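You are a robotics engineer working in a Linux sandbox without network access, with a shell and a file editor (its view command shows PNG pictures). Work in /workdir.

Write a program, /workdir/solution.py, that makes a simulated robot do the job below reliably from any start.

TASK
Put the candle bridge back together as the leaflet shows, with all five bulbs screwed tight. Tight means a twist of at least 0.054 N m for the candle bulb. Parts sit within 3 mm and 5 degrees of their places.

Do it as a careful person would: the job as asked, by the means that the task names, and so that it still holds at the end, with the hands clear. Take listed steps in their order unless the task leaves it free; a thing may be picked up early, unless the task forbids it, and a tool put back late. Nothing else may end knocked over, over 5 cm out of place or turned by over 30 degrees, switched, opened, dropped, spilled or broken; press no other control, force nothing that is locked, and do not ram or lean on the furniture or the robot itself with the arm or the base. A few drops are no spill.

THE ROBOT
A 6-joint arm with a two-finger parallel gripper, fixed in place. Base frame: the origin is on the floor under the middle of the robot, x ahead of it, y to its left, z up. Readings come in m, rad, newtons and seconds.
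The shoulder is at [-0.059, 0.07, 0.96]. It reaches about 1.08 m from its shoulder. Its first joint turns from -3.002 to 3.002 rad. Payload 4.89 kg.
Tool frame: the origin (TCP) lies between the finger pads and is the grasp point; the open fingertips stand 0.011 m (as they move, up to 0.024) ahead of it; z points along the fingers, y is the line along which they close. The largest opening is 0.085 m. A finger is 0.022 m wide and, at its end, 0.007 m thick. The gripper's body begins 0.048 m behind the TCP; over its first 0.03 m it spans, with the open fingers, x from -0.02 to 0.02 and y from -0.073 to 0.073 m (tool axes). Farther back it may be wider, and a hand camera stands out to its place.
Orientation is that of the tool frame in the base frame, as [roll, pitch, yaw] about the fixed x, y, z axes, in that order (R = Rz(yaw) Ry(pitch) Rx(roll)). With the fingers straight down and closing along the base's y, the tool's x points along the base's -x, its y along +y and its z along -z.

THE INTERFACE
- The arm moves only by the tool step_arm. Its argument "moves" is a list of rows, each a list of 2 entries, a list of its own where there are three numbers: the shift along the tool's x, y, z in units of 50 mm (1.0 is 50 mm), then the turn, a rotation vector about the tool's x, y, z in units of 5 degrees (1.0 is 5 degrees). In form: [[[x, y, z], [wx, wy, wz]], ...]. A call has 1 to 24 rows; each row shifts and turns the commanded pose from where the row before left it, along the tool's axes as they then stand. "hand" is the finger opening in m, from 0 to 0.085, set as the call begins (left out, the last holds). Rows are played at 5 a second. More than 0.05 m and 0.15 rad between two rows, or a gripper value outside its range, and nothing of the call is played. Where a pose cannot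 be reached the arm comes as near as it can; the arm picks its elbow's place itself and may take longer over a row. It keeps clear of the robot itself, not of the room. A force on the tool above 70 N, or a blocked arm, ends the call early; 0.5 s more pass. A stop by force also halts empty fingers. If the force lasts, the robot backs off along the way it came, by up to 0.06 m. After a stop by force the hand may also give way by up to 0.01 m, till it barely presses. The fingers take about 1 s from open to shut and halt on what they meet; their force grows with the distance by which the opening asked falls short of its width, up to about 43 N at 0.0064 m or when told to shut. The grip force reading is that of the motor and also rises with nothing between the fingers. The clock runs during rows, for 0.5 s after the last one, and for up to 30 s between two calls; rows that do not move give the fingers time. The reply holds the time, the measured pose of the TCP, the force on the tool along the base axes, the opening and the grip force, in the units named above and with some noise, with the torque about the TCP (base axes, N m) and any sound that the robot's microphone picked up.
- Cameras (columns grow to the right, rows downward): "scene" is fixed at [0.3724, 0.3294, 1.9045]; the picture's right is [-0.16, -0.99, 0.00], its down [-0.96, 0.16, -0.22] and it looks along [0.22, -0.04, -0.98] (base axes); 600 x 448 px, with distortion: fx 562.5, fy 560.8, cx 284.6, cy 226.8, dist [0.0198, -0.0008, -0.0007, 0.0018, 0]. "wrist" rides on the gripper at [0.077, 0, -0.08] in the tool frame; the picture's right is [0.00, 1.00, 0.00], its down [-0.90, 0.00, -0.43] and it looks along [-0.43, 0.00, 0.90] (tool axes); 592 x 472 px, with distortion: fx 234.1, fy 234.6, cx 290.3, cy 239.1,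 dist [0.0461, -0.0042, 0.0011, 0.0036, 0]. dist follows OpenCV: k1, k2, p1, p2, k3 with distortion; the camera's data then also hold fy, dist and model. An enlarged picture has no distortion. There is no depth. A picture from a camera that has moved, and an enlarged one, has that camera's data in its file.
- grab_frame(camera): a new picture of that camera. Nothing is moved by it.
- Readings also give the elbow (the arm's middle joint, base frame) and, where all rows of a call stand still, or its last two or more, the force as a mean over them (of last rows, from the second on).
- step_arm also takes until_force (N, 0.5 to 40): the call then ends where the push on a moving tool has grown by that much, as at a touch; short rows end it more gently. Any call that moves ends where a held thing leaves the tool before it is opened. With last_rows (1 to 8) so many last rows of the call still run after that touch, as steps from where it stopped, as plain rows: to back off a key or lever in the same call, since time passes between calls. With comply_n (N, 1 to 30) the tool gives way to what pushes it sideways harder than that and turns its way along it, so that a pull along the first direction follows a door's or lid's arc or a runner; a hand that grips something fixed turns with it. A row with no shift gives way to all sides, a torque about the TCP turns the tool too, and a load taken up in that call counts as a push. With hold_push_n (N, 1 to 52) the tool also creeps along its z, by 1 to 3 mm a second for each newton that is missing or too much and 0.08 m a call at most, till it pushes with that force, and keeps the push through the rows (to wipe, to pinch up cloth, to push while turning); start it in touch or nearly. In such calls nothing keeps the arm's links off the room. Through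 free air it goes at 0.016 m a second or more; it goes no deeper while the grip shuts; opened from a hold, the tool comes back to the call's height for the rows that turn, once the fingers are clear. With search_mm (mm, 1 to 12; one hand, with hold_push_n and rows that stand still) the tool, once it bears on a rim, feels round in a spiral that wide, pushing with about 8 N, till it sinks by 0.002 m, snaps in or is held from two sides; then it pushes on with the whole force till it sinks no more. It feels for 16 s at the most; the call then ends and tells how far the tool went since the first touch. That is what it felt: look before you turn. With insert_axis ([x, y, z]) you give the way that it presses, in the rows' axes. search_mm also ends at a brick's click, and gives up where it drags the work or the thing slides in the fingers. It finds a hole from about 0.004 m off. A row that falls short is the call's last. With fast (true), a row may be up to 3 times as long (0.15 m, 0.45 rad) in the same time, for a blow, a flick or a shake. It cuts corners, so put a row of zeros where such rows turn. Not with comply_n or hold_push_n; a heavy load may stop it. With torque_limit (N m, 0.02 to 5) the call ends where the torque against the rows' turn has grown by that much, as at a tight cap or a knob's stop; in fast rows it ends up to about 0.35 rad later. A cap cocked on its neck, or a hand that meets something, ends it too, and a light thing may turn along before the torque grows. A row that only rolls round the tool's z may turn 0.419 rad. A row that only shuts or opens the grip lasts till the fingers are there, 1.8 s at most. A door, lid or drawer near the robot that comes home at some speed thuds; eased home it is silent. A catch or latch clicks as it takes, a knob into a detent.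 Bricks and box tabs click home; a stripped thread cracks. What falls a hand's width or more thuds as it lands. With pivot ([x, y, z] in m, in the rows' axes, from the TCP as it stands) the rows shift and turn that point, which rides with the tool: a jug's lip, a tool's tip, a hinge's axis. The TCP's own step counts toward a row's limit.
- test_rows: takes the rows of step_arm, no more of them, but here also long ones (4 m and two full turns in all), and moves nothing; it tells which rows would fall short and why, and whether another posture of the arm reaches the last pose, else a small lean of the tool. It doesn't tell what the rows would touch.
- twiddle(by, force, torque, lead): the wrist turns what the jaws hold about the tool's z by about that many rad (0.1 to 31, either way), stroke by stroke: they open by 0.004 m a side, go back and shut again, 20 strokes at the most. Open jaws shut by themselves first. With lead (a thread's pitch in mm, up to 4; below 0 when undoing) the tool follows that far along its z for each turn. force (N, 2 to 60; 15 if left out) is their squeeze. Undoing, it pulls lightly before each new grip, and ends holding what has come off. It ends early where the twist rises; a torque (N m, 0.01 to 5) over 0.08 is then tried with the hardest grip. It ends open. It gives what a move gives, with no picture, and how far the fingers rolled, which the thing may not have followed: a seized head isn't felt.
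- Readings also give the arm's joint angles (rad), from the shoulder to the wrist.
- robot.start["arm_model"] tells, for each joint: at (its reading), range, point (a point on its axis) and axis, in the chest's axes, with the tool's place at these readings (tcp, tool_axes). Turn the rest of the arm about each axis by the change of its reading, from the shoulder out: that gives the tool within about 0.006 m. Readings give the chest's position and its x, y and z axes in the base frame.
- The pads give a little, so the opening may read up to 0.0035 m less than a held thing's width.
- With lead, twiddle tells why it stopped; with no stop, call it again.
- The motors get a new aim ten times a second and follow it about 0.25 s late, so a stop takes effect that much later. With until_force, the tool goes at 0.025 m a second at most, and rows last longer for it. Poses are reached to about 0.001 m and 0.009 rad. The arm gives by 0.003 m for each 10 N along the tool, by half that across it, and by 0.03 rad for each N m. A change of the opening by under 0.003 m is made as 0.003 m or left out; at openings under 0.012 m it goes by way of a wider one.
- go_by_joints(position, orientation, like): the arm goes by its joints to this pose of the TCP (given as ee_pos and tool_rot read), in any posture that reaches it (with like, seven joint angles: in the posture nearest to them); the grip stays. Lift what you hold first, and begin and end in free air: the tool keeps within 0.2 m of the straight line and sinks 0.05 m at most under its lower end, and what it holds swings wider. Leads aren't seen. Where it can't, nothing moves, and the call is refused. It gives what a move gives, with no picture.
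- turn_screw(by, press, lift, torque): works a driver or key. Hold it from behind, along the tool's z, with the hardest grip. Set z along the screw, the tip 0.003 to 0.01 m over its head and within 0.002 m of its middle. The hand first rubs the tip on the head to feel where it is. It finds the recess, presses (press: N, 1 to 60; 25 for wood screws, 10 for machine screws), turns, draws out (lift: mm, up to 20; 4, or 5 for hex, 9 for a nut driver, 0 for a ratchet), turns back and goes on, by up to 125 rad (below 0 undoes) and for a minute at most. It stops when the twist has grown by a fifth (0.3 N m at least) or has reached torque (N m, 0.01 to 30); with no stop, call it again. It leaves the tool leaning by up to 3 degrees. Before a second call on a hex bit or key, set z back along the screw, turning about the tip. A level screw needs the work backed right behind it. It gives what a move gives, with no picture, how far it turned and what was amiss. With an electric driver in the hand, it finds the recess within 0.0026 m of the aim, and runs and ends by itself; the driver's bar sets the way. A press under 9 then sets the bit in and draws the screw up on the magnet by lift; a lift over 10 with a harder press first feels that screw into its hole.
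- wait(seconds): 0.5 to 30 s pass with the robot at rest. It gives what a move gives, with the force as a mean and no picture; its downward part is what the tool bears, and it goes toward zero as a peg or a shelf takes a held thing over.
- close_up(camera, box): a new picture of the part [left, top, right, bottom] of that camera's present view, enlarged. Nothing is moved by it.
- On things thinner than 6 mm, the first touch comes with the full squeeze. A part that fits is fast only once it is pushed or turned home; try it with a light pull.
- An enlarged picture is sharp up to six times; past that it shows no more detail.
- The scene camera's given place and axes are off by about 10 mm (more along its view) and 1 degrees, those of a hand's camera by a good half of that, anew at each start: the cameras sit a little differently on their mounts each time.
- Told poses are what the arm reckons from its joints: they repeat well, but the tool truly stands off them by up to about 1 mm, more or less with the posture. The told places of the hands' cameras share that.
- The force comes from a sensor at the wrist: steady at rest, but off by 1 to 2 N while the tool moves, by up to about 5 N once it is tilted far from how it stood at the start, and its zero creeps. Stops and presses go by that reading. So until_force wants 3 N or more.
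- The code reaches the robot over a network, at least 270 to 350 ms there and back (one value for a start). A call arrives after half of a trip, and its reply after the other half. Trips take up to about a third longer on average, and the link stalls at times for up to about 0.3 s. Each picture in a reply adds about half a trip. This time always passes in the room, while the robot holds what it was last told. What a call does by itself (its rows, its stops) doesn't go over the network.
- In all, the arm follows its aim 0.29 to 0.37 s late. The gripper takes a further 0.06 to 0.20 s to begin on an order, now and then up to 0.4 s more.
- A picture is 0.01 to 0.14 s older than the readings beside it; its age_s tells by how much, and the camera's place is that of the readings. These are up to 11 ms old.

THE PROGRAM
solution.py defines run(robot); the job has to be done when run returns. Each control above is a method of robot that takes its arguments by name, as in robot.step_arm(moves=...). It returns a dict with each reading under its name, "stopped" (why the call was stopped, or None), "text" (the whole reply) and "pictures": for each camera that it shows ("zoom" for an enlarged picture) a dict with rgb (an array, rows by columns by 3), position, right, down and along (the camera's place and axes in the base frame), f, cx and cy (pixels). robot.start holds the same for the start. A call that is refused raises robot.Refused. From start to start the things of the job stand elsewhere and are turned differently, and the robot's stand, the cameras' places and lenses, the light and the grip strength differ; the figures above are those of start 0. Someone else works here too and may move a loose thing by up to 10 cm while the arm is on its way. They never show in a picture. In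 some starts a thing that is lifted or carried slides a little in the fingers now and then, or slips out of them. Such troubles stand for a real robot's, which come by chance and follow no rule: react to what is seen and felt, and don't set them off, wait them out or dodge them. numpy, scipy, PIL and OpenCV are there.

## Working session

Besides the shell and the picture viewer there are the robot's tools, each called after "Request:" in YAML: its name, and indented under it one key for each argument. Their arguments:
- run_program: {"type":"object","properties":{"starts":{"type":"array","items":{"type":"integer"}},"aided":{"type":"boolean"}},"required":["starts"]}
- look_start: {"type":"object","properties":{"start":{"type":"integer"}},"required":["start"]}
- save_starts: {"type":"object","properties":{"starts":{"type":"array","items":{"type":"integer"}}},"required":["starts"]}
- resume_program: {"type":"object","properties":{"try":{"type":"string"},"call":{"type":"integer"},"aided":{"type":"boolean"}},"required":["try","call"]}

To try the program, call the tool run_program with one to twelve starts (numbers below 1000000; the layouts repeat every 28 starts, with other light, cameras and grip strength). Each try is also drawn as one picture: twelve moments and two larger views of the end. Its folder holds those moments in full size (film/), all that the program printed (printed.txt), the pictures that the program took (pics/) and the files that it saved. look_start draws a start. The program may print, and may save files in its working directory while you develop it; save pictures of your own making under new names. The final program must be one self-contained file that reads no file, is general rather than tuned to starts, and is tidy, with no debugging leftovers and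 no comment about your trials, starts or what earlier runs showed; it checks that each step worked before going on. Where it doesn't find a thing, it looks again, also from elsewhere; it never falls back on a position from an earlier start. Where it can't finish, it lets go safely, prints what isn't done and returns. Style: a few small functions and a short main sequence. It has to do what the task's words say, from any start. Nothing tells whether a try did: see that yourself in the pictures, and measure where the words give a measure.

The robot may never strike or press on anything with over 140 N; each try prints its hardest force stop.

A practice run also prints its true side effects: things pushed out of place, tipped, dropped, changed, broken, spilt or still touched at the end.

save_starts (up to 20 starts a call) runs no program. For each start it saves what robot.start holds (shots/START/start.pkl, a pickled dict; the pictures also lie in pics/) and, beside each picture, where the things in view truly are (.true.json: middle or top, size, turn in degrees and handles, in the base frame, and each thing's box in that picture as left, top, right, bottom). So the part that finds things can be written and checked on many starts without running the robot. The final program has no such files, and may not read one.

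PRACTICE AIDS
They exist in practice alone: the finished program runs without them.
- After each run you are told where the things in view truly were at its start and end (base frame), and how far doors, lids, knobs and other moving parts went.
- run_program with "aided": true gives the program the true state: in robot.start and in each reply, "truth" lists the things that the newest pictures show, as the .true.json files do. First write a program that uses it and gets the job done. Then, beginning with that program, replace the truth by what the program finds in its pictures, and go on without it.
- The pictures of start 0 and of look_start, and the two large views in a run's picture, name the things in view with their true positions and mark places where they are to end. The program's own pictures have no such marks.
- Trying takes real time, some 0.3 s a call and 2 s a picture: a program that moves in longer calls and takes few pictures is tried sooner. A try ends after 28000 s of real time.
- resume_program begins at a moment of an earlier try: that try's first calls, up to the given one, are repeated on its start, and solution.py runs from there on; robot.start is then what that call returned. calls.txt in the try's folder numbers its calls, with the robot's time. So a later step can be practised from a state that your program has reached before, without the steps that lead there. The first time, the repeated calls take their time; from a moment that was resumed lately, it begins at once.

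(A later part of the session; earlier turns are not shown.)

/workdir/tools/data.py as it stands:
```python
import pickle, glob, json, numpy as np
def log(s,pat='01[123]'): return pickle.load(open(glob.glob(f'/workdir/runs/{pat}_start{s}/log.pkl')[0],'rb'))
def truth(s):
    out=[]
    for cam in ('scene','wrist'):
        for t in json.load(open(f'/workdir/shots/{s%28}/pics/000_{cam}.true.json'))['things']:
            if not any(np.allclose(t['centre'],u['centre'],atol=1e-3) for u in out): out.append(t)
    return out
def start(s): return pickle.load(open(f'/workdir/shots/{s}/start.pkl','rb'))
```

```bash
cd /workdir; cat src/70_plan.py src/75_grasp.py
```

```text
# ---------------------------------------------------------------- planning paths and viewpoints

TRAVEL_ROOM = 25 * MM


def room_on_way(joints, opening, things, load=None):
    """Room for arm, hand and load (its hull in the tool frame) in each posture."""
    tools = tool_at(joints)
    room = np.minimum(room_for_arm(joints, things, TRAVEL_ROOM), room_for_hand(tools, opening, things, TRAVEL_ROOM))
    return room if load is None else np.minimum(room, distance_to(things, carry(tools, load), TRAVEL_ROOM).min(-1))


def postures_above(joints):
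    """A posture itself, and some with the tool higher up, drawn in or set upright."""
    tool = tool_at(joints)
    inward = unit((SHOULDER - tool[:3, 3]) * [1, 1, 0])
    options = [joints]
    for rise in 0.04, 0.09, 0.15, 0.22, 0.3, 0.38:
        tries = joints_for(shifted(tool, rise * UP + np.array([0, 0.15, 0.4, 0.8])[:, None] * rise * inward))
        options += list(tries[np.isfinite(tries[:, 0])][:1])
    swing, lift, bend, _, _, roll = joints
    options += [np.array([swing, lift - back, bend, lift - back + bend, np.pi / 2, roll]) for back in (0.25, 0.5)]
    return options + [joints - [0, back, 0, back, 0, 0] for back in (0.25, 0.5)]


def route(start, goal, opening, things, load=None):
    """The shortest clear way between two postures that is found over raised postures at both ends."""
    ends = tool_at(np.array([start, goal]))
    end_room = room_on_way(np.array([start, goal]), opening, things, load)
    ways = [np.array([start, first, last, goal]) for first in postures_above(start) for last in postures_above(goal)]
    for way in sorted(ways, key=lambda way: length(np.diff(tool_at(way)[:, :3, 3], axis=0)).sum()):
        rows = np.vstack([start, *[joint_line(a, b) for a, b in zip(way, way[1:]) if np.any(a != b)]])
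        dense = np.vstack([np.linspace(a, b, 3, endpoint=False) for a, b in zip(rows, rows[1:])] + [goal])
        from_ends = length(tool_at(dense)[:, None, :3, 3] - ends[:, :3, 3])
        needed = np.minimum((end_room - 1 * MM + 0.15 * np.maximum(from_ends - 0.01, 0)).min(1), 0.9 * TRAVEL_ROOM)
        if np.all(room_on_way(dense, opening, things, load) >= np.maximum(needed, min(end_room.min() - 1 * MM, 3 * MM))):
            return rows[1:]
    raise Trouble('no clear way for the arm')


def effort(start, joints):
    """A measure of how long the arm takes from one posture to others."""
    return length((joints - start) * [1, 1, 1, 0.6, 0.6, 0.4])


def viewpoints(arm, points, distance, slant, things, screens, earlier=(), novelty=0.0):
    """Postures, best first, from which the camera sees the points past the screens at about this slant.

    They look from another side than the earlier views; with novelty the hand is also turned differently.
    """
    grid = np.array(list(itertools.product(np.arange(0, 360, 30), (8, 22, 36, 50), np.arange(0, 360, 30), (1, 1.3))))
    outward = heading(grid[:, 0] * DEG, (90 - grid[:, 1]) * DEG)
    eyes = points.mean(0) + outward * distance * grid[:, 3:]
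    gaze = pose(arm.camera_on_tool[:3, 3], turn(-9 * DEG * Y))
    tools = pose(eyes, axes_from(-outward, heading(grid[:, 2] * DEG))) @ inverse(gaze)
    joints = joints_for(tools)
    cost = 1.5 * np.abs(grid[:, 1] * DEG - slant) + 0.4 * effort(arm.joints, joints) + grid[:, 3]
    for view in earlier:
        cost += 3 * np.maximum(40 * DEG - angle(outward, view.eye - points.mean(0)), 0)
        cost += novelty * np.maximum(110 * DEG - length(turn_between(tools, view.tool)), 0)
    order = np.flatnonzero(np.isfinite(cost) & (tools[:, 2, 2] < -0.5))
    order = order[room_on_way(joints[order], WIDE_OPEN, things) > 0.95 * TRAVEL_ROOM]
    places, index = np.unique(eyes[order], axis=0, return_inverse=True)
    hidden = 1 - in_sight(points + 0 * places[:, None], places[:, None], screens).mean(-1)
    return joints[order[np.argsort(cost[order] + 4 * hidden[index.ravel()])]]


# ---------------------------------------------------------------- planning grasps and releases

# A grip is the tool's pose in the frame of the held part.
ASIDE_LEANS = {RING: [0, 90], SLEEVE: [0, 90], BULB: [90], FIR: [99], TOADSTOOL: [70]}
STEEPEST = 62 * DEG
LIFT, HOVER, RETREAT, LET_GO = 80 * MM, 22 * MM, 55 * MM, 8 * MM

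Grasp = namedtuple('Grasp', 'cost frame grip width opening')


class Seat(namedtuple('Seat', 'shape x y entry depth')):
    """A place on the bridge (mm): where a part's foot meets it, and how much lower the part ends."""

    def frame(self, bridge, sunk=None):
        return bridge.pose @ pose(np.array([self.x, self.y, self.entry - (self.depth if sunk is None else sunk / MM)]) * MM)

    def __str__(self):
        return f'{self.shape.name} at {self.x:+d} mm'


SEATS = [*[Seat(shape, *post, depth) for shape, depth in ((RING, 64), (SLEEVE, 60), (BULB, 10.3)) for post in POSTS],
         *[Seat(shape, *place, 12) for shape, place in zip((FIR, FIR, TOADSTOOL), BRIDGE_HOLES)]]


def spins(count):
    return pose(axes=turn(UP * np.linspace(0, 2 * np.pi, count, endpoint=False)[:, None]))


def tilt(tools):
    return angle(tools[..., :3, 2], -UP)


def grips_at(points, axes, side, depth, widths):
    """Grips that have points of a part this far beside the pads' middle and behind their tips."""
    on_pad = np.column_stack([side, 0 * side, fingertip(widths) - depth])
    return pose(points - np.einsum('nij,nj->ni', axes, on_pad), axes)


def outer_radii(shape, step):
    """Heights along a turned part, and its radius at each."""
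    outline = np.vstack([spaced(a, b, step / 3) for a, b in shape.pieces[0].sides])
    radii = np.zeros(int(shape.high[2] / step) + 1)
    np.maximum.at(radii, np.int32(outline[:, 1] / step), outline[:, 0])
    return (np.arange(len(radii)) + 0.5) * step, radii


def crosswise_grips(shape, for_seat):
    """Grips across a part, with their widths and costs; for seating, only those on its widest stretch."""
    step = 0.5 * MM
    heights, radii = outer_radii(shape, step)
    widest = heights[radii > radii.max() - 0.1 * MM]
    stations = widest.mean() + np.arange(-9, 10) * (18 * MM if shape is SLEEVE else 6 * MM)
    within = widest if for_seat else heights
    slant, station, side, depth = np.array(list(itertools.product(
        np.arange(-60, 61, 10) * DEG if for_seat else np.arange(-170, 181, 10) * DEG,
        stations[(stations > within[0]) & (stations < within[-1])],
        np.array([0, -4, 4, -7, 7]) * MM, np.array([2, 4, 6, 9, 14]) * MM))).T
    axes = turn(Y * (np.pi - slant)[:, None])
    along = heights - station[:, None]
    beside, behind = np.abs(side[:, None] + along * axes[:, 2, :1]), depth[:, None] - along * axes[:, 2, 2:]
    under_pad = (beside < 10 * MM) & (behind > 1 * MM) & (behind < 35 * MM)
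    half = np.where(under_pad, radii, 0).max(1)
    touching = step * np.sum(under_pad & (radii > half[:, None] - 0.3 * MM), 1)
    off_pad = np.hypot(np.maximum(beside - 12 * MM, 0), np.maximum(-behind - 1 * MM, 0))
    wider = np.sqrt(np.maximum(radii ** 2 - off_pad ** 2, 0).max(1)) - half
    widths = 2 * (radii.max() - np.floor((radii.max() - half) / MM) * MM)
    grips = grips_at(station[:, None] * UP, axes, side, depth, widths)
    body = hand_spheres(2 * radii.max())
    clear = room_for_spheres(carry(grips, body[:, :3]), body[:, 3], [Thing(shape, pose())], 5 * MM) > 1 * MM
    costs = (1.5 * ramp(touching, np.clip(np.ptp(widest), 5 * MM, 16 * MM), 0) + 0.03 * np.abs(side) / MM + 0.04 * (14 - depth / MM)
             + 0.015 * np.abs(station - max(widest.mean(), widest[-1] - 15 * MM)) / MM + 0.5 * wider / MM
             + for_seat * (slant / STEEPEST) ** 2)
    keep = clear & (wider < 0.8 * MM) & (touching >= (4 * MM if for_seat else 1 * MM)) & (half > 3.5 * MM)
    return grips[keep], widths[keep], costs[keep]


def lengthwise_grips(shape):
    """Grips from end to end of a slender part, with their widths and costs."""
    skew, roll, side, depth = np.array(list(itertools.product(
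        np.arange(-16, 17, 4) * DEG, np.arange(-180, 180, 15) * DEG, np.arange(-8, 9, 2) * MM, np.array([3.5, 5.5]) * MM))).T
    span = shape.high[2]
    axes = turn(X * np.pi / 2) @ turn(UP * skew[:, None]) @ turn(Y * roll[:, None])
    across, down = (span / 2 * np.abs(axes[:, 2, k]) for k in (0, 2))
    widths = np.round(span * np.cos(skew) / MM) * MM
    costs = 0.5 + 0.1 * (np.abs(side) + across) / MM + 3 * np.abs(skew) + 0.2 * (5.5 - depth / MM)
    keep = np.abs(side) + across < 8.5 * MM
    return grips_at(span / 2 * UP, axes, side, depth + down, widths)[keep], widths[keep], costs[keep]


@functools.cache
def grips_for(shape, for_seat):
    """Grips, their widths and their costs: those by which a part can be seated, or all by which it can be moved."""
    families = [crosswise_grips(shape, for_seat)] + ([] if for_seat or shape is RING else [lengthwise_grips(shape)])
    return [np.concatenate(column) for column in zip(*families)]


def way_up(tools):
    """The most upright direction along which the fingers slide off a part."""
    closing = tools[..., :3, 1]
    return unit(UP - closing * closing[..., 2:])


def room_above(tools, ways, heights, opening, things, enough=12 * MM):
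    """Least room for hand and arm while the tool rises along some ways to these heights."""
    room = np.full(len(tools), np.inf)
    for height in heights:
        alive = np.flatnonzero(room > 0)
        raised = shifted(tools[alive], height * ways[alive])
        room[alive] = np.minimum(room[alive], room_for_hand(raised, opening, things, enough))
        if height in (heights[0], heights[-1]):
            room[alive] = np.minimum(room[alive], room_for_arm(joints_for(raised), things, enough))
    return room


def cheapest(prior, extra, batch, patience):
    """Index and cost of a good option. Extra costs are worked out batch by batch, in the order of the prior ones."""
    order = np.argsort(prior)[:np.isfinite(prior).sum()]
    best, lowest = None, np.inf
    while len(order) and patience and prior[order[0]] < lowest - 0.2:
        some, order = order[:batch], order[batch:]
        costs = prior[some] + extra(some)
        if costs.min() < lowest:
            best, lowest = some[costs.argmin()], costs.min()
        patience -= best is not None
        batch *= 1 if best is not None or batch > 2000 else 2
    return best, lowest


def strain(tools):
    """What tool poses cost by their nearness to the joints' limits; without end where they are out of reach."""
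    joints = joints_for(tools)
    margin = np.minimum(joints - JOINT_LOW, JOINT_HIGH - joints).min(1)
    return np.where(np.isfinite(margin), 0.5 * ramp(margin, 0.4, 0), np.inf)


def best_release(frames, costs, grip, width, rise, things):
    """The best of some poses in which a held part can be brought down from a height and let go; and its cost."""
    tools, body = frames @ grip, hand_spheres(width)

    def extra(some):
        low = room_for_hand(tools[some], width + LET_GO, things, 3 * MM)
        cost, at = np.full(len(some), np.inf), tools[some[low > 1 * MM]]
        room = room_above(at, 0 * at[:, 0, :3] + UP, np.linspace(rise / 7, rise, 7), width + LET_GO, things, 6 * MM)
        spare = room_for_spheres(carry(at, body[:, :3]), body[:, 3], things, 25 * MM)
        cost[low > 1 * MM] = np.where(room > 1.5 * MM, 2 * ramp(room, 6 * MM, 0) + ramp(spare, 25 * MM, 0), np.inf)
        return cost + ramp(low, 3 * MM, 0)

    best, cost = cheapest(costs + strain(tools), extra, 36, 3)
    return (None if best is None else frames[best]), cost


def turning(tools, start):
    """What it costs to turn the hand from one pose to others."""
    return 0.3 * np.sqrt(length(turn_between(start, tools)))


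def release_on_seat(seat, bridge, grip, width, things, start):
    """The best pose in which to let go of a part at its seat: fully home if the hand has room for that."""
    depth = 5 * MM if seat.shape is BULB else seat.depth * MM
    shorts = [short for short in np.array([0, 4, 10, 20, 30]) * MM if short < 0.5 * depth]
    frames = np.concatenate([seat.frame(bridge, depth - short) @ spins(36) for short in shorts])
    costs = np.repeat(shorts, 36) / (15 * MM) + turning(frames @ grip, start)
    return best_release(frames, costs, grip, width, depth + RETREAT, things)


def free_spots(table, things, count=12):
    """Places on the table, best first, that are far from other things and within easy reach."""
    spots = carry(table.pose, np.array(list(itertools.product(np.arange(0.12, 1, 0.02), np.arange(0.07, 0.55, 0.02), [0]))))
    room = np.minimum(*(distance_to(without(things, table), spots + height * UP, 0.11) for height in (10 * MM, 80 * MM)))
    cost = -room + 0.5 * np.maximum(np.abs(length((spots - SHOULDER)[:, :2]) - 0.6) - 0.12, 0)
    cost += 0.5 * np.maximum(0.14 - carry(inverse(table.pose), spots)[:, 1], 0)
    cost[room < 45 * MM] = np.inf
    return spots[np.argsort(cost)[:min(count, np.isfinite(cost).sum())]]


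def release_aside(shape, spots, grip, width, things, start):
    """The best pose in which to lay a part down at one of the spots."""
    attitudes = np.concatenate([pose(axes=turn(X * lean * DEG)) @ spins(24 if lean else 1) for lean in ASIDE_LEANS[shape]])
    hulls = carry(attitudes, shape.hull)
    attitudes = shifted(attitudes, -carry(attitudes, shape.middle[None])[:, 0] * [1, 1, 0] - hulls[..., 2].min(1)[:, None] * UP)
    attitudes = attitudes[tilt(attitudes @ grip) < STEEPEST]
    frames = (pose(spots)[:, None, None] @ spins(8)[:, None] @ attitudes).reshape(-1, 4, 4)
    if not len(frames):
        return None, np.inf
    tools = frames @ grip
    costs = ((tilt(tools) / STEEPEST) ** 2 + 2 * np.abs(tools[:, 2, 1]) + turning(tools, start) / 2 + length(frames[:, :2, 2])
             + 0.3 * dot(frames[:, :3, 2], unit(frames[:, :3, 3] - SHOULDER)) + np.linspace(0, 0.3, len(frames)))
    return best_release(frames, costs, grip, width, LIFT, things)


def best_openings(tools, width, things):
    """For each grasp of a part of this width: what the lack of room costs, and the opening to come in with."""
    costs, openings, alive = np.full(len(tools), np.inf), np.zeros(len(tools)), np.arange(len(tools))
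    for gap, price in (1.5 * MM, 1.2), (2.5 * MM, 0.6), (5 * MM, 0):
        gap = min(gap, (WIDE_OPEN - width) / 2)
        low = room_for_hand(tools[alive], width + 2 * gap, things, 3 * MM)
        alive, low = alive[low > 1.2 * MM], low[low > 1.2 * MM]
        room = room_above(tools[alive], way_up(tools[alive]), np.array([4, 12, 22, 35, 55, 80]) * MM, width + 2 * gap, things, 5 * MM)
        cost = np.where(room > 1.2 * MM, price + 0.3 * ramp(low, 2.5 * MM, 1 * MM) + 1.5 * ramp(room, 5 * MM, 1 * MM), np.inf)
        better = cost < costs[alive]
        costs[alive[better]], openings[alive[better]] = cost[better], width + 2 * gap
    return costs, openings


def plan_grasp(part, others, for_seat, release_cost, failed):
    """The best grasp of a part, unlike the failed ones; release_cost(grip, width) tells what a grip costs later on."""
    grips, widths, costs = grips_for(part.shape, for_seat)
    level = np.cross(UP + 1e-6 * X, part.axis)
    ends = [part, end_over_end(part)] if part.shape is SLEEVE and part.axis[2] < 0.9 else [part]
    frames = np.concatenate([pose(end.pose[:3, 3], axes_from(end.axis, np.cross(level, end.axis))) @ spins(24) for end in ends])
    frame_of, grip_of = np.indices((len(frames), len(grips))).reshape(2, -1)
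    upright = (frames[:, 2, :3] @ grips[:, :3, 2].T).ravel() < -np.cos(STEEPEST)
    frame_of, grip_of = frame_of[upright], grip_of[upright]
    tools = frames[frame_of] @ grips[grip_of]
    prior = costs[grip_of] + (tilt(tools) / STEEPEST) ** 2 + 2 * np.abs(tools[:, 2, 1]) + strain(tools)
    for tool in failed:
        if length(tool[:3, 3] - part.middle) < 60 * MM:
            prior += 2 * (np.abs(tools[:, :3, 1] @ tool[:3, 1]) > 0.9) + 2 * (tools[:, :3, 2] @ tool[:3, 2] > 0.99)
    later = functools.cache(lambda index: release_cost(grips[index], widths[index]))
    openings = np.zeros(len(tools))

    def extra(some):
        now, total = np.full((2, len(some)), np.inf)
        for width in np.unique(widths[grip_of[some]]):
            alike = np.flatnonzero(widths[grip_of[some]] == width)
            now[alike], openings[some[alike]] = best_openings(tools[some[alike]], width, others)
        for k in np.argsort(now + prior[some])[:np.isfinite(now).sum()]:
            total[k] = now[k] + later(grip_of[some[k]])
            if len(np.unique(grip_of[some[np.isfinite(total)]])) > 2:
                break
        return total

    best, cost = cheapest(prior, extra, 200, 4)
    return None if best is None else Grasp(cost, frames[frame_of[best]], grips[grip_of[best]], widths[grip_of[best]], openings[best])
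```

```bash
cd /workdir; cat src/80_job.py; cat tools/lib.py
```

```text
# ---------------------------------------------------------------- the job

TABLE_HEIGHT_GUESS = 0.74
SCREW_HEIGHT = 32 * MM


def box_corners(middle, half):
    return middle + np.array(list(itertools.product((-1, 1), repeat=3))) * half


class Job:
    """The arm together with what it knows of the table."""

    def __init__(self, robot):
        self.arm = Arm(robot)
        self.bridge = self.table = self.leaflet = self.held = None
        self.boards, self.furniture, self.loose, self.filled, self.failed = [], [], [], [], []
        self.grip = np.eye(4)

    def seated(self, bridge, but=None):
        return [Thing(seat.shape, seat.frame(bridge)) for seat in self.filled if seat != but]

    @property
    def solids(self):
        return [self.bridge, *self.boards, self.leaflet, *self.seated(self.bridge)]

    @property
    def fixed(self):
        return self.solids + self.furniture

    @property
    def things(self):
        return self.fixed + self.loose

    # ---- moving and looking

    def travel(self, goal, opening=None):
        """Go to a posture on a clear way."""
        arm = self.arm
        load = self.held and carry(inverse(self.grip), self.held.hull)
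        rows = route(arm.joints, goal, max(arm.opening, opening or 0), self.things, load)
        stopped = arm.follow(tool_at(rows), **({} if opening is None else {'hand': opening}))
        if stopped:
            raise Trouble(stopped)

    def view_of(self, points, frame_points, distance, slant, earlier=(), novelty=0.0, subject=None):
        """Go to a good viewpoint for some points (of a subject) and take a picture that holds the frame points."""
        for joints in viewpoints(self.arm, points, distance, slant, self.things, without(self.things, subject), earlier, novelty)[:4]:
            try:
                self.travel(joints, WIDE_OPEN)
            except Trouble:
                continue
            return self.arm.look(frame_points)
        raise Trouble('no viewpoint can be reached')

    # ---- getting to know the table

    def overview(self, aim, turned=0.0):
        """Three wide views from high over the place at which the room's camera is aimed."""
        arm = self.arm
        bearing = np.arctan2(*(aim - SHOULDER)[1::-1]) + turned
        ahead, left = heading(bearing), heading(bearing + np.pi / 2)
        middle = (SHOULDER + ahead * np.clip(length((aim - SHOULDER)[:2]) - 0.06, 0.4, 0.62)) * [1, 1, 0]
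        height = aim[2] + 0.45
        arm.move(shifted(arm.tool, (height - arm.tool[2, 3]) * UP), 0.04, hand=WIDE_OPEN)
        views = []
        for side in np.array([1, 0, -1]) * np.copysign(0.27, (arm.tool[:3, 3] - middle) @ left):
            goal = joints_for(pose(middle + side * left + height * UP, axes_from(-UP, -ahead)))
            if np.isfinite(goal[0]):
                arm.follow(tool_at(joint_line(arm.joints, goal)))
                views.append(arm.look())
        return views

    def find_fixtures(self, views, aim):
        """Find bridge, boards, leaflet and table in wide views."""
        around = aim + 0.35 * np.sqrt(RANDOM.random((3000, 1))) * heading(RANDOM.uniform(0, 2 * np.pi, 3000))
        colours = np.vstack([sample(view.smooth * view.free[..., None], view.project(around)[0]) for view in views])
        colours = colours[colours.min(1) > 5]
        tint = np.ptp(np.log(colours), axis=1)
        self.arm.camera.grey = np.median(colours[tint < np.median(tint)], 0)
        self.bridge = find_large(BRIDGE, pose(aim[2] * UP), views, [])
        refine(self.bridge, views, [], on_table(10 * MM, 3 * DEG, 10 * MM), (4, 3, 2, 2), MOUNT_SPREAD)
        self.boards = find_boards(views, self.bridge)
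        leaning = pose(self.bridge.pose[2, 3] * UP, turn(X * LEAFLET_SLOPE))
        self.leaflet = find_large(LEAFLET, leaning, views, [self.bridge, *self.boards])
        self.locate_table()

    def locate_table(self):
        """The valve rack is fixed to the table, with its left side towards the bridge."""
        rack = self.boards[2]
        if carry(inverse(rack.pose), self.bridge.middle)[0] > 0:
            rack.pose = rack.pose @ pose(axes=turn(np.pi * UP))
        frame = rack.pose @ TABLE_FROM_RACK
        frame[2, 3] = self.bridge.pose[2, 3]
        self.table = Thing(TABLE, frame)
        self.furniture = [self.table, Thing(SURROUNDINGS, frame)]

    def get_bearings(self):
        """Find the large things, then calibrate the camera on the bridge and measure them again."""
        scene = self.arm.robot.start['pictures']['scene']
        aim = scene['position'] + np.array(scene['along']) * (TABLE_HEIGHT_GUESS - scene['position'][2]) / scene['along'][2]
        wide = []
        for turned in 0, 0.5, -0.5:
            wide += self.overview(aim, turned)
            try:
                self.find_fixtures(wide, aim)
                break
            except Trouble as trouble:
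                print(f'looking again: {trouble}')
        else:
            raise Trouble('the work place was not recognised')
        close, before = [], self.bridge.pose
        for distance, slant in (0.33, 10), (0.28, 40), (0.4, 40), (0.28, 40), (0.33, 25), (0.28, 40):
            marks = carry(self.bridge.pose, BRIDGE_MARKS) + 25 * MM * UP
            outline = carry(self.bridge.pose, BRIDGE.hull)
            close.append(self.view_of(marks, outline + 0.1 * (outline - self.bridge.middle), distance, slant * DEG, close, 1.0))
        calibrate(self.bridge, close, [self.leaflet])
        for thing in *self.boards, self.leaflet:
            thing.pose = self.bridge.pose @ inverse(before) @ thing.pose
        settle(self.leaflet, wide + close, [self.bridge])
        self.boards = [settle_either_way(b.shape, b.pose, wide + close, [self.bridge, self.leaflet])[1] for b in self.boards]
        self.locate_table()
        return wide + close

    def survey_views(self):
        """Views that cover the table's working part."""
        views = []
        for x, y in (0.19, 0.14), (0.19, 0.38), (0.51, 0.38), (0.51, 0.14), (0.83, 0.14), (0.83, 0.38):
            patch = carry(self.table.pose, box_corners(np.array([x, y, 0.03]), np.array([0.19, 0.16, 0.02])))
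            views.append(self.view_of((patch + patch.mean(0)) / 2, patch, 0.42, 5 * DEG))
        return views

    def on_the_table(self, points):
        local = carry(inverse(self.table.pose), points)
        return np.all((local > [0, -0.015, -0.01]) & (local < [1.05, 0.7, 0.25]), -1)

    def survey(self, views=()):
        """Find all loose parts anew."""
        self.loose = find_parts([*views, *self.survey_views()], self.table, self.solids, self.on_the_table)

    def inspect(self, part):
        """Look at a part from two sides and find anew what lies around it; returns the part as it is now."""
        middle, views = part.middle, []
        for slant in 20, 35:
            frame_points = box_corners(middle, np.array([0.07, 0.07, 0.03]))
            views.append(self.view_of(part.hull[::5], frame_points, 0.25, slant * DEG, views, subject=part))
        for thing in self.bridge, *self.boards:
            refine(thing, views, self.things, on_table(1 * MM, 0.2 * DEG), (2, 1, 0.7))

        def near(points):
            return self.on_the_table(points) & (length((points - middle)[..., :2]) < 70 * MM)

        before = [old for old in self.loose if near(old.middle)]
        rest = without(self.loose, *before)
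        found = find_parts(views, self.table, self.solids + rest, near)
        hidden = [old for old in without(before, part) if not plainly_gone(old, views)
                  and all(length(new.middle - old.middle) > 20 * MM for new in found if new.shape is old.shape)]
        self.loose = rest + found + hidden
        NOTE('inspect', part, found, hidden)
        alike = [new for new in found if new.shape is part.shape]
        if not alike:
            raise Trouble(f'the {part.shape.name} is not where it was')
        return min(alike, key=lambda new: length(new.middle - middle))

    # ---- choosing what to take

    def grasp_for_seat(self, part, seat):
        others = without(self.things, part)
        return plan_grasp(part, others, True, lambda grip, width: release_on_seat(
            seat, self.bridge, grip, width, others, self.arm.tool)[1], self.failed)

    def grasp_to_move(self, part):
        others, spots = without(self.things, part), free_spots(self.table, self.things)
        return plan_grasp(part, others, False, lambda grip, width: release_aside(
            part.shape, spots, grip, width, others, self.arm.tool)[1], self.failed)

    def crowding(self, part):
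        """Grows as other things come near a part, and with the grasps that failed there."""
        room = distance_to(without(self.things, part, self.table), part.hull[part.hull[:, 2] > part.middle[2]], 40 * MM).min()
        return sum(length(tool[:3, 3] - part.middle) < 60 * MM for tool in self.failed) - room / (50 * MM)

    def easiest(self, seat):
        """The loose part that seems easiest to take for a seat."""
        if not any(part.shape is seat.shape for part in self.loose):
            self.survey()
        parts = sorted((part for part in self.loose if part.shape is seat.shape), key=self.crowding)
        if not parts:
            raise Trouble(f'no {seat.shape.name} was found')
        for plan in functools.partial(self.grasp_for_seat, seat=seat), self.grasp_to_move:
            for part in parts if len(parts) > 1 else ():
                if plan(part):
                    return part
        return parts[0]

    # ---- handling

    def rise(self, height, way=UP):
        stopped = self.arm.move(shifted(self.arm.tool, height * way), 0.015)
        if stopped:
            raise Trouble(stopped)

    def pick(self, part, grasp):
        """Take a part and lift it clear."""
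        arm, tool = self.arm, grasp.frame @ grasp.grip
        way = way_up(tool)
        self.travel(joints_for(shifted(tool, LIFT * way)), grasp.opening)
        seen = Thing(part.shape, grasp.frame)
        view = arm.look(seen.middle + 1.5 * (seen.hull - seen.middle))
        support = fit_part(seen, [view], without(self.things, part), on_table(2 * MM, 3 * DEG * length(part.axis[:2])))
        NOTE('pre', seen, support, (seen.middle - part.middle) / MM)
        if support < 0.4:
            raise Trouble(f'the {part.shape.name} is not where it was')
        tool = seen.pose @ grasp.grip
        self.failed.append(tool)
        line = shifted(tool, np.array([65, 45, 25, 12, 8, 5, 2.5, 0])[:, None] * MM * way)
        stopped = arm.follow(line, until_force=8)
        short = length(arm.tool[:3, 3] - tool[:3, 3])
        if short < 3 * MM:
            arm.set_opening(0)
        NOTE('grip', stopped, short / MM, arm.opening / MM, grasp.width / MM, arm.force)
        if short >= 3 * MM or not -4.5 * MM < arm.opening - grasp.width < 2.5 * MM:
            arm.set_opening(grasp.opening)
            self.rise(LIFT - short, way)
            raise Trouble(f'the fingers did not get hold of the {part.shape.name}')
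        self.loose.remove(part)
        self.held, self.grip = part.shape, inverse(seen.pose) @ arm.tool
        stopped = arm.follow(shifted(arm.tool, np.array([3, 7, 12, 25, 50, LIFT / MM])[:, None] * MM * way), until_force=15)
        if stopped:
            raise Trouble(stopped)
        self.failed.pop()

    def measure_grip(self):
        """See how the held part sits in the fingers."""
        arm, fits = self.arm, []
        part = Thing(self.held, arm.tool @ inverse(self.grip))
        view = arm.look(part.middle + 1.3 * (part.hull - part.middle))
        for scale in 1, 3:
            spread = np.diag(np.array([2 * MM, 0.3 * MM, 2 * MM, 1 * DEG, 4 * DEG, 1 * DEG]) * scale) @ in_axes(view.tool)
            seen = Thing(part.shape, part.pose)
            fits.append((fit_part(seen, [view], [], spread, held=True), seen))
            if fits[-1][0] > 0.7:
                break
        support, seen = max(fits, key=lambda fit: fit[0])
        NOTE('held', seen, support, (seen.middle - part.middle) @ view.tool[:3, :3] / MM, angle(seen.axis, part.axis) / DEG)
        if support < 0.4:
            raise Trouble(f'the {part.shape.name} is not seen in the fingers')
        self.grip = inverse(seen.pose) @ view.tool

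    def bridge_around(self, seat):
        """A picture of a seat, and the bridge as it seems to stand from the arm's present posture."""
        middle = seat.frame(self.bridge, min(seat.depth, 30) * MM)[:3, 3]
        view = self.arm.look(box_corners(middle, np.array([0.06, 0.06, 0.05])))
        bridge = Thing(BRIDGE, self.bridge.pose)
        screens = self.seated(bridge) + self.loose + ([Thing(self.held, view.tool @ inverse(self.grip))] if self.held else [])
        align(bridge, [view], screens, on_table(1 * MM, 0.2 * DEG))
        support = refine(bridge, [view], screens, free_pose(1 * MM, 0.15 * DEG), (1.5, 1, 0.6, 0.5))
        NOTE('bridge', bridge, support, (seat.frame(bridge, 0) - seat.frame(self.bridge, 0))[:3, 3] / MM)
        if support < 0.35:
            raise Trouble('the bridge is not where it was')
        return view, bridge

    def hover(self, seat):
        """Hold the part over its seat. Returns the bridge as seen from there, and the pose to bring the part to."""
        arm, bridge = self.arm, self.bridge
        for round_ in range(4):
            frame, _ = release_on_seat(seat, bridge, self.grip, arm.opening, self.things, arm.tool)
            if frame is None:
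                raise Trouble(f'the {seat.shape.name} cannot be seated as it is held')
            above = pose(seat.frame(bridge, -HOVER)[:3, 3], frame[:3, :3]) @ self.grip
            if round_ and length(turn_between(arm.tool, above)) < 6 * DEG:
                return bridge, frame
            self.travel(joints_for(above))
            self.measure_grip()
            _, bridge = self.bridge_around(seat)
        raise Trouble(f'the {seat.shape.name} keeps shifting in the fingers')

    def insert(self, seat):
        """Lower the held part onto or into its seat, feeling for the rim."""
        arm = self.arm
        for attempt in range(4):
            bridge, frame = self.hover(seat)
            entry = pose(seat.frame(bridge, 0)[:3, 3], frame[:3, :3]) @ self.grip
            down, depth = -bridge.axis, length(frame[:3, 3] - seat.frame(bridge, 0)[:3, 3])
            stopped = arm.follow(shifted(entry, np.array([-12, -7, -3])[:, None] * MM * down))
            err = (arm.tool[:3, 3] - entry[:3, 3]) / MM
            sinks = np.concatenate([np.arange(-2, 3) * MM, np.linspace(4 * MM, depth, int(depth / (5 * MM)) + 2)])
            stopped = stopped or arm.follow(shifted(entry, sinks[:, None] * down), until_force=6)
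            sunk = (arm.tool[:3, 3] - entry[:3, 3]) @ down
            NOTE('insert', err, stopped, sunk / MM, depth / MM, arm.force)
            self.check_hold()
            if sunk > 2.5 * MM:
                return
            self.rise(HOVER + sunk)
        raise Trouble(f'the {seat.shape.name} does not go in')

    def check_hold(self):
        if self.arm.opening < 3 * MM:
            raise Trouble(f'the {self.held.name} has slipped out')

    def let_go(self, rise):
        self.arm.set_opening(self.arm.opening + LET_GO)
        self.held = None
        self.rise(rise)

    def put_aside(self):
        """Lay the held part down at a free spot of the table."""
        arm, shape = self.arm, self.held
        frame, _ = release_aside(shape, free_spots(self.table, self.things), self.grip, arm.opening, self.things, arm.tool)
        if frame is None:
            raise Trouble(f'there is no place to lay the {shape.name} down')
        tool = frame @ self.grip
        self.travel(joints_for(shifted(tool, LIFT * UP)))
        stopped = arm.follow(shifted(tool, np.array([55, 30, 15, 10, 7, 5, 3, 1.5, 0])[:, None] * MM * UP), until_force=5)
        NOTE('aside', stopped, (arm.tool - tool)[:3, 3] / MM, arm.force)
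        self.check_hold()
        self.let_go(LIFT)
        self.loose.append(Thing(shape, frame))

    def sits(self, seat, sunk=None):
        """Tells whether a picture from here shows the part in its seat."""
        view, bridge = self.bridge_around(seat)
        part = Thing(seat.shape, seat.frame(bridge, sunk))
        spread = np.diag([0.4 * MM, 0.4 * MM, 3 * MM, 1.5 * DEG, 1.5 * DEG, 0])
        support = fit_part(part, [view], [bridge, *self.seated(bridge, seat), *self.loose], spread)
        off = part.pose[:3, 3] - seat.frame(bridge, sunk)[:3, 3]
        NOTE('sits', part, support, off / MM, angle(part.axis, bridge.axis) / DEG)
        return support > 0.45 and length(off) < 2.5 * MM and angle(part.axis, bridge.axis) < 4.5 * DEG

    def screw(self, seat):
        """Take the bulb that stands in its socket from above and turn it tight."""
        arm = self.arm
        tools = seat.frame(self.bridge, -SCREW_HEIGHT) @ spins(24) @ pose(axes=turn(np.pi * Y))
        tool = tools[np.argmin(strain(tools) + effort(arm.joints, np.nan_to_num(joints_for(tools))))]
        self.travel(joints_for(shifted(tool, RETREAT * UP)), 30 * MM)
        self.sits(seat, 5 * MM)
        _, bridge = self.bridge_around(seat)
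        tool[:3, 3] = seat.frame(bridge, -SCREW_HEIGHT)[:3, 3]
        stopped = arm.follow(shifted(tool, np.array([40, 25, 12, 4, 0])[:, None] * MM * UP), until_force=8)
        if stopped:
            raise Trouble(stopped)
        for _ in range(4):
            reply = arm.read(arm.robot.twiddle(by=25, force=15, torque=0.07, lead=1.8))
            NOTE('twiddle', reply['stopped'], reply['fingers rolled'], (arm.tool - tool)[:3, 3] / MM, reply['ft_torque'])
            if reply['stopped']:
                break
        arm.set_opening(30 * MM)
        self.rise(RETREAT)

    def work_on(self, seat):
        """Take one step towards filling a seat."""
        part = self.inspect(self.easiest(seat))
        grasp = self.grasp_for_seat(part, seat)
        if grasp:
            NOTE('plan', grasp)
            self.pick(part, grasp)
            self.insert(seat)
            self.let_go(seat.depth * MM + RETREAT)
            self.filled.append(seat)
            if seat.shape is BULB:
                self.screw(seat)
            self.sits(seat)
            return
        grasp = self.grasp_to_move(part)
        if not grasp:
            self.loose.remove(part)
            raise Trouble(f'the {part.shape.name} cannot be grasped')
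        NOTE('plan', grasp)
        self.pick(part, grasp)
        self.put_aside()

    def recover(self):
        """Get back to an empty hand in free air."""
        if self.held and self.arm.opening > 3 * MM:
            self.put_aside()
        self.held = None


def run(robot):
    job = Job(robot)
    job.survey(job.get_bearings()[3:])
    for seat in SEATS:
        for _ in range(4):
            try:
                job.work_on(seat)
            except Trouble as trouble:
                print(f'{seat}: {trouble}')
                job.recover()
            if seat in job.filled:
                break
import glob, sys, time, pickle, os
exec(compile('\n'.join(open(f).read() for f in sorted(glob.glob('/workdir/src/*.py'))),'/workdir/build.py','exec'))
open('/workdir/build.py','w').write('\n'.join(open(f).read() for f in sorted(glob.glob('/workdir/src/*.py'))))
sys.path.insert(0,'/workdir/tools')
from data import *
np.set_printoptions(suppress=True,linewidth=160,precision=3)
def draw(view,things,scale=1,held=(),crop=None,col=(0,255,255)):
    im=cv2.resize(view.rgb,None,fx=scale,fy=scale,interpolation=cv2.INTER_CUBIC)
    for t in things:
        e=Edges(t,view,[o for o in things if o is not t],0.001,t in held)
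        if e.count:
            for u in (view.project(e.points)[0]+0.5)*scale-0.5: cv2.circle(im,(int(u[0]*16),int(u[1]*16)),12,col,-1,cv2.LINE_AA,4)
    return im
def sheet(ims,cols,f='/tmp/a.png',labels=None):
    h=max(i.shape[0] for i in ims); w=max(i.shape[1] for i in ims); rows=(len(ims)+cols-1)//cols
    M=np.zeros((h*rows,w*cols,3),np.uint8)
    for k,i in enumerate(ims):
        M[k//cols*h:k//cols*h+i.shape[0],k%cols*w:k%cols*w+i.shape[1]]=i
        if labels: cv2.putText(M,str(labels[k]),(k%cols*w+3,k//cols*h+14),0,0.45,(255,255,0),1,cv2.LINE_AA)
    cv2.imwrite(f,M[...,::-1])
def oldviews(L,cam,tag='tile'):
    return [View(cam,l['pic'],pose(l['p'],l['R']),l['w']) for l in L if l['tag']==tag or tag is None]
def fulls(L,cam):
    F=[]
    for l in L:
        if l['tag']=='full':
            p=dict(l['pic']); K=np.array([[p['f'],0,p['cx']],[0,p['fy'],p['cy']],[0,0,1]]); K2=K.copy(); K2[0,0]=K2[1,1]=p['f']=p['f']*1.06
            p['rgb']=cv2.undistort(p['rgb'],K,np.array(p['dist']),None,K2); F.append(View(cam,p,pose(l['p'],l['R']),0.085))
    return F
def ortho(v,T,x0,x1,y0,y1,r,z=0):
    g=np.stack(np.meshgrid(np.arange(x0,x1,r),np.arange(y1,y0,-r),[z]),-1)[:,:,0]*MM
    uv=v.project(carry(T,g))[0].astype(np.float32); return cv2.remap(v.rgb,uv,None,cv2.INTER_LINEAR),cv2.remap(v.free,uv,None,cv2.INTER_LINEAR)
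def ticks(o,x0,x1,y0,y1,r,step=100):
    for x in range(int(np.ceil(x0/step))*step,int(x1),step): u=int((x-x0)/r); cv2.line(o,(u,0),(u,8),(0,255,255)); cv2.putText(o,str(x),(u+2,18),0,0.35,(255,255,0))
    for y in range(int(np.ceil(y0/step))*step,int(y1),step): u=int((y1-y)/r); cv2.line(o,(0,u),(8,u),(0,255,255)); cv2.putText(o,str(y),(10,u+4),0,0.35,(255,255,0))
    return o
SHAPES={s.name:s for s in (RING,SLEEVE,BULB,FIR,TOADSTOOL,BRIDGE,PEG_BOARD,HOLE_BOARD,VALVE_RACK,LEAFLET,TABLE,SURROUNDINGS)}
def load(d,cam=None):
    """views (with .snap) and end snapshot of a run folder"""
    L=pickle.load(open(f'/workdir/runs/{d}/log.pkl','rb')); files=sorted(glob.glob(f'/workdir/runs/{d}/pics/*_zoom.png'),key=lambda f:int(os.path.basename(f).split('_')[0]))
    cam=cam or Camera(); V=[]
    for l,f in zip([l for l in L if l[0]=='view'],files):
        p=dict(l[1]); p['rgb']=cv2.imread(f)[...,::-1].copy(); v=View(cam,p,l[2],l[3],*l[5:6]); v.snap=l[4]; v.meta=l[1]; V.append(v)
    end=L[-1][1]
    if end: cam.mount=end['mount'].copy(); cam.grey=end['grey']
    return V,end
def things_of(snap,key='fixed'): return [Thing(SHAPES[n],p.copy()) for n,p in snap[key]]
def classes(v):
    im=np.zeros(v.rgb.shape,np.float32)
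    for n,c in (('brass',(255,160,0)),('cream',(0,200,255)),('white',(255,255,255)),('green',(0,255,0)),('red',(255,0,0))):
        im+=np.maximum(v.colour(n),0)[...,None]*np.array(c)
    return np.uint8(np.clip(im,0,255))
def recal(d):
    V,end=load(d); s=V[3].snap; V[0].camera.mount=s['mount'].copy(); T=things_of(s); bridge=T[0]; before=bridge.pose
    calibrate(bridge,V[3:9],[T[4]])
    for t in T[1:5]: t.pose=bridge.pose@inverse(before)@t.pose; settle(t,V[:9],T[:5])
    f=T[3].pose@TABLE_FROM_RACK; f[2,3]=bridge.pose[2,3]; T[5].pose=T[6].pose=f
    return V,T
def recal(d):
    V,end=load(d); s=V[3].snap; V[0].camera.mount=s['mount'].copy(); T=things_of(s); bridge=T[0]; before=bridge.pose
    calibrate(bridge,V[3:9],[T[4]])
    for t in T[1:5]: t.pose=bridge.pose@inverse(before)@t.pose
    settle(T[4],V[:9],T[:1]); T[1:4]=[settle_either_way(b.shape,b.pose,V[:9],[T[0],T[4]])[1] for b in T[1:4]]
    if carry(inverse(T[3].pose),bridge.middle)[0]>0: T[3].pose=T[3].pose@pose(axes=turn(np.pi*UP))
    f=T[3].pose@TABLE_FROM_RACK; f[2,3]=bridge.pose[2,3]; T[5].pose=T[6].pose=f
    return V,T
def report(st,dbg,found,all=True):
    tr=truth(st)
    for p,m1,m2,sh,gap,m in dbg:
        c=[t for t in tr if t['name']==p.shape.name]; e=min(c,key=lambda t:length(t['centre']-p.middle)) if c else None
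        d=(p.middle-e['centre'])*1e3 if e else None; near=e and length(d)<25; tilt=angle(p.axis,UP)/DEG
        if not all and p in found and max(m1,m2)>0.85 and (not near or (length(d)<4 and (abs(tilt-e['tilt'])<7 or abs(180-tilt-e['tilt'])<7 and p.shape is SLEEVE))): continue
        if not all and p not in found and max(m1,m2)<0.55 and not near: continue
        print('%s %-13s %.2f %.2f sh %5.2f gap %4.1f m %4.1f tilt %3.0f'%('+' if p in found else '-',p.shape.name,m1,m2,sh,gap*1e3,m,tilt), ('err %s tilt %d'%(np.round(d,1),e['tilt'])) if near else np.round(p.middle,3))
def close_sets(sts=(0,9,1,21),run='017'):
    """(start, part, its four close views, others)"""
    out=[]
    for st in sts:
        V,end=load(f'{run}_start{st}'); T=things_of(end); L=things_of(end,'loose')
        for k,p in enumerate(L):
            C=V[15+4*k:19+4*k]; out.append((st,p,C,T[:6]+[q for q in L if q is not p]))
    return out
def notes_of(d): return [l for l in pickle.load(open(f'/workdir/runs/{d}/log.pkl','rb')) if l[0]=='note']
def load_some(d,idx):
    L=[l for l in pickle.load(open(f'/workdir/runs/{d}/log.pkl','rb')) if l[0]=='view']; files=sorted(glob.glob(f'/workdir/runs/{d}/pics/*_zoom.png'),key=lambda f:int(os.path.basename(f).split('_')[0]))
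    cam=Camera(); V=[]
    for i in idx:
        l=L[i]; p=dict(l[1]); p['rgb']=cv2.imread(files[i])[...,::-1].copy()
        if l[4]: cam.mount=l[4]['mount'].copy(); cam.grey=l[4]['grey']
        v=View(cam,p,l[2],l[3],l[5]); v.snap=l[4]; v.meta=l[1]; v.index=i; v.opening=l[3]; V.append(v)
    return V
def noted(d,i):
    out=[]
    for n in notes_of(d):
        if n[2]==i and n[1] in('held','bridge','sits','pre'): out.append(Thing(SHAPES[n[3][0][0]],n[3][0][1]))
        if n[2] in(i,i+1) and n[1]=='inspect': out+=[Thing(SHAPES[a],b) for a,b in n[3][1]]
    return out
def show(d,idx,cols=3,size=440,f='/tmp/a.png',marks=True):
    ims=[]
    for v in load_some(d,idx):
        im=draw(v,noted(d,v.index) if marks else [],2,held=[]) ; 
        if marks and v.snap and v.snap['held']: im=draw(v,T:=noted(d,v.index),2,held=[t for t in T if t.shape is not BRIDGE])
        ims.append(cv2.resize(im,(size,int(size*im.shape[0]/im.shape[1])),interpolation=cv2.INTER_AREA))
    sheet(ims,cols,f,list(idx))
def NOTE(*a): pass
```

```bash
cd /workdir; ls runs/019_start0; cat runs/019_start0/printed.txt | head -50; cat exp/e9.py; cat tools/data.py; ls start0/pics; ls runs/018_start0 runs/018_start0/film
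```

```text
calls.txt
film
film.png
pics
printed.txt
solution.py
['stopped', 'text', '2.01 times; it has an f, cx and cy of its own', 'pictures']
0 end [-0.18 -0.67 -0.39] [0.11 0.26 0.09] pic [-0.58 -0.48 -0.15] [0.11 0.15 0.11] rest [-0.28 -0.57 -0.39] [0.11 0.15 0.09]
0 end [-0.08  0.73  0.11] [-0.   -0.37  0.15] pic [-0.19  0.43  0.22] [ 0.05 -0.34  0.1 ] rest [-0.08  0.73  0.11] [-0.   -0.25  0.15]
1 end [ 0.28 -0.28  0.22] [-0.06  0.08 -0.08] pic [-1.12  0.47  0.45] [ 0.02 -0.05 -0.1 ] rest [ 0.28 -0.38  0.32] [-0.17  0.08 -0.08]
1 end [-0.02 -0.18  0.12] [ 0.23 -0.08  0.21] pic [-1.88  0.8  -0.02] [ 0.34 -0.21  0.22] rest [-0.12 -0.18  0.12] [ 0.23 -0.08  0.21]
2 end [0.47 0.04 0.02] [-0.24  0.09  0.13] pic [-0.38  1.99  0.13] [-0.14 -0.12  0.18] rest [ 0.47 -0.06  0.02] [-0.24  0.09  0.24]
2 end [ 0.67 -0.06  0.02] [ 0.27 -0.02  0.13] pic [-0.08  1.73  0.34] [ 0.33 -0.26  0.15] rest [0.67 0.04 0.02] [ 0.27 -0.02  0.13]
3 end [0.18 0.76 0.18] [-0.09  0.04 -0.09] pic [-0.01  2.45  0.41] [-0.02 -0.25 -0.17] rest [0.18 0.86 0.18] [-0.09  0.04 -0.09]
3 end [ 0.28  0.46 -0.52] [0.03 0.1  0.2 ] pic [-0.4   2.73 -0.1 ] [ 0.05 -0.17  0.16] rest [ 0.28  0.36 -0.42] [0.03 0.1  0.2 ]

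def run(robot):
    np.set_printoptions(suppress=True, precision=2, linewidth=170)
    arm=Arm(robot)
    for n,q in enumerate([[0.246, 0.668, 1.145, 1.817, 1.569, 0.511], [0.25, 0.681, 1.122, 1.787, 1.576, 2.426], [0.246, 0.691, 1.108, 1.745, 1.538, -2.466], [0.056, 0.59, 1.279, 1.869, 1.576, -2.471]]):
        goal=joints_for(shifted(tool_at(np.array(q)),0.05*UP)); T=tool_at(goal)
        arm.follow(tool_at(joint_line(arm.joints,goal)))
        for k in range(2):
            a=arm.tool; r=robot.close_up(camera='wrist',box=[100,100,400,340]); V=camera_pose(r['pictures']['zoom'])@inverse(arm.camera_on_tool)
            if n==0 and k==0: print(list(r))
            arm.rest(1.0); b=arm.tool
            print(n,'end',(a-T)[:3,3]*1e3,turn_between(T,a)/DEG,'pic',(V-T)[:3,3]*1e3,turn_between(T,V)/DEG,'rest',(b-T)[:3,3]*1e3,turn_between(T,b)/DEG)
            arm.move(shifted(T,0.02*UP)); arm.follow(T[None])
import pickle, glob, json, numpy as np
def log(s,pat='01[123]'): return pickle.load(open(glob.glob(f'/workdir/runs/{pat}_start{s}/log.pkl')[0],'rb'))
def truth(s):
    out=[]
    for cam in ('scene','wrist'):
        for t in json.load(open(f'/workdir/shots/{s%28}/pics/000_{cam}.true.json'))['things']:
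            if not any(np.allclose(t['centre'],u['centre'],atol=1e-3) for u in out): out.append(t)
    return out
def start(s): return pickle.load(open(f'/workdir/shots/{s}/start.pkl','rb'))
000_scene.json
000_scene.png
000_wrist.json
000_wrist.png
runs/018_start0:
calls.txt
film
film.png
log.pkl
notes.txt
pics
printed.txt
solution.py

runs/018_start0/film:
00_0s.png
01_37s.png
02_91s.png
03_142s.png
04_207s.png
05_290s.png
06_460s.png
07_639s.png
08_877s.png
09_1092s.png
10_1357s.png
11_1550s.png
```

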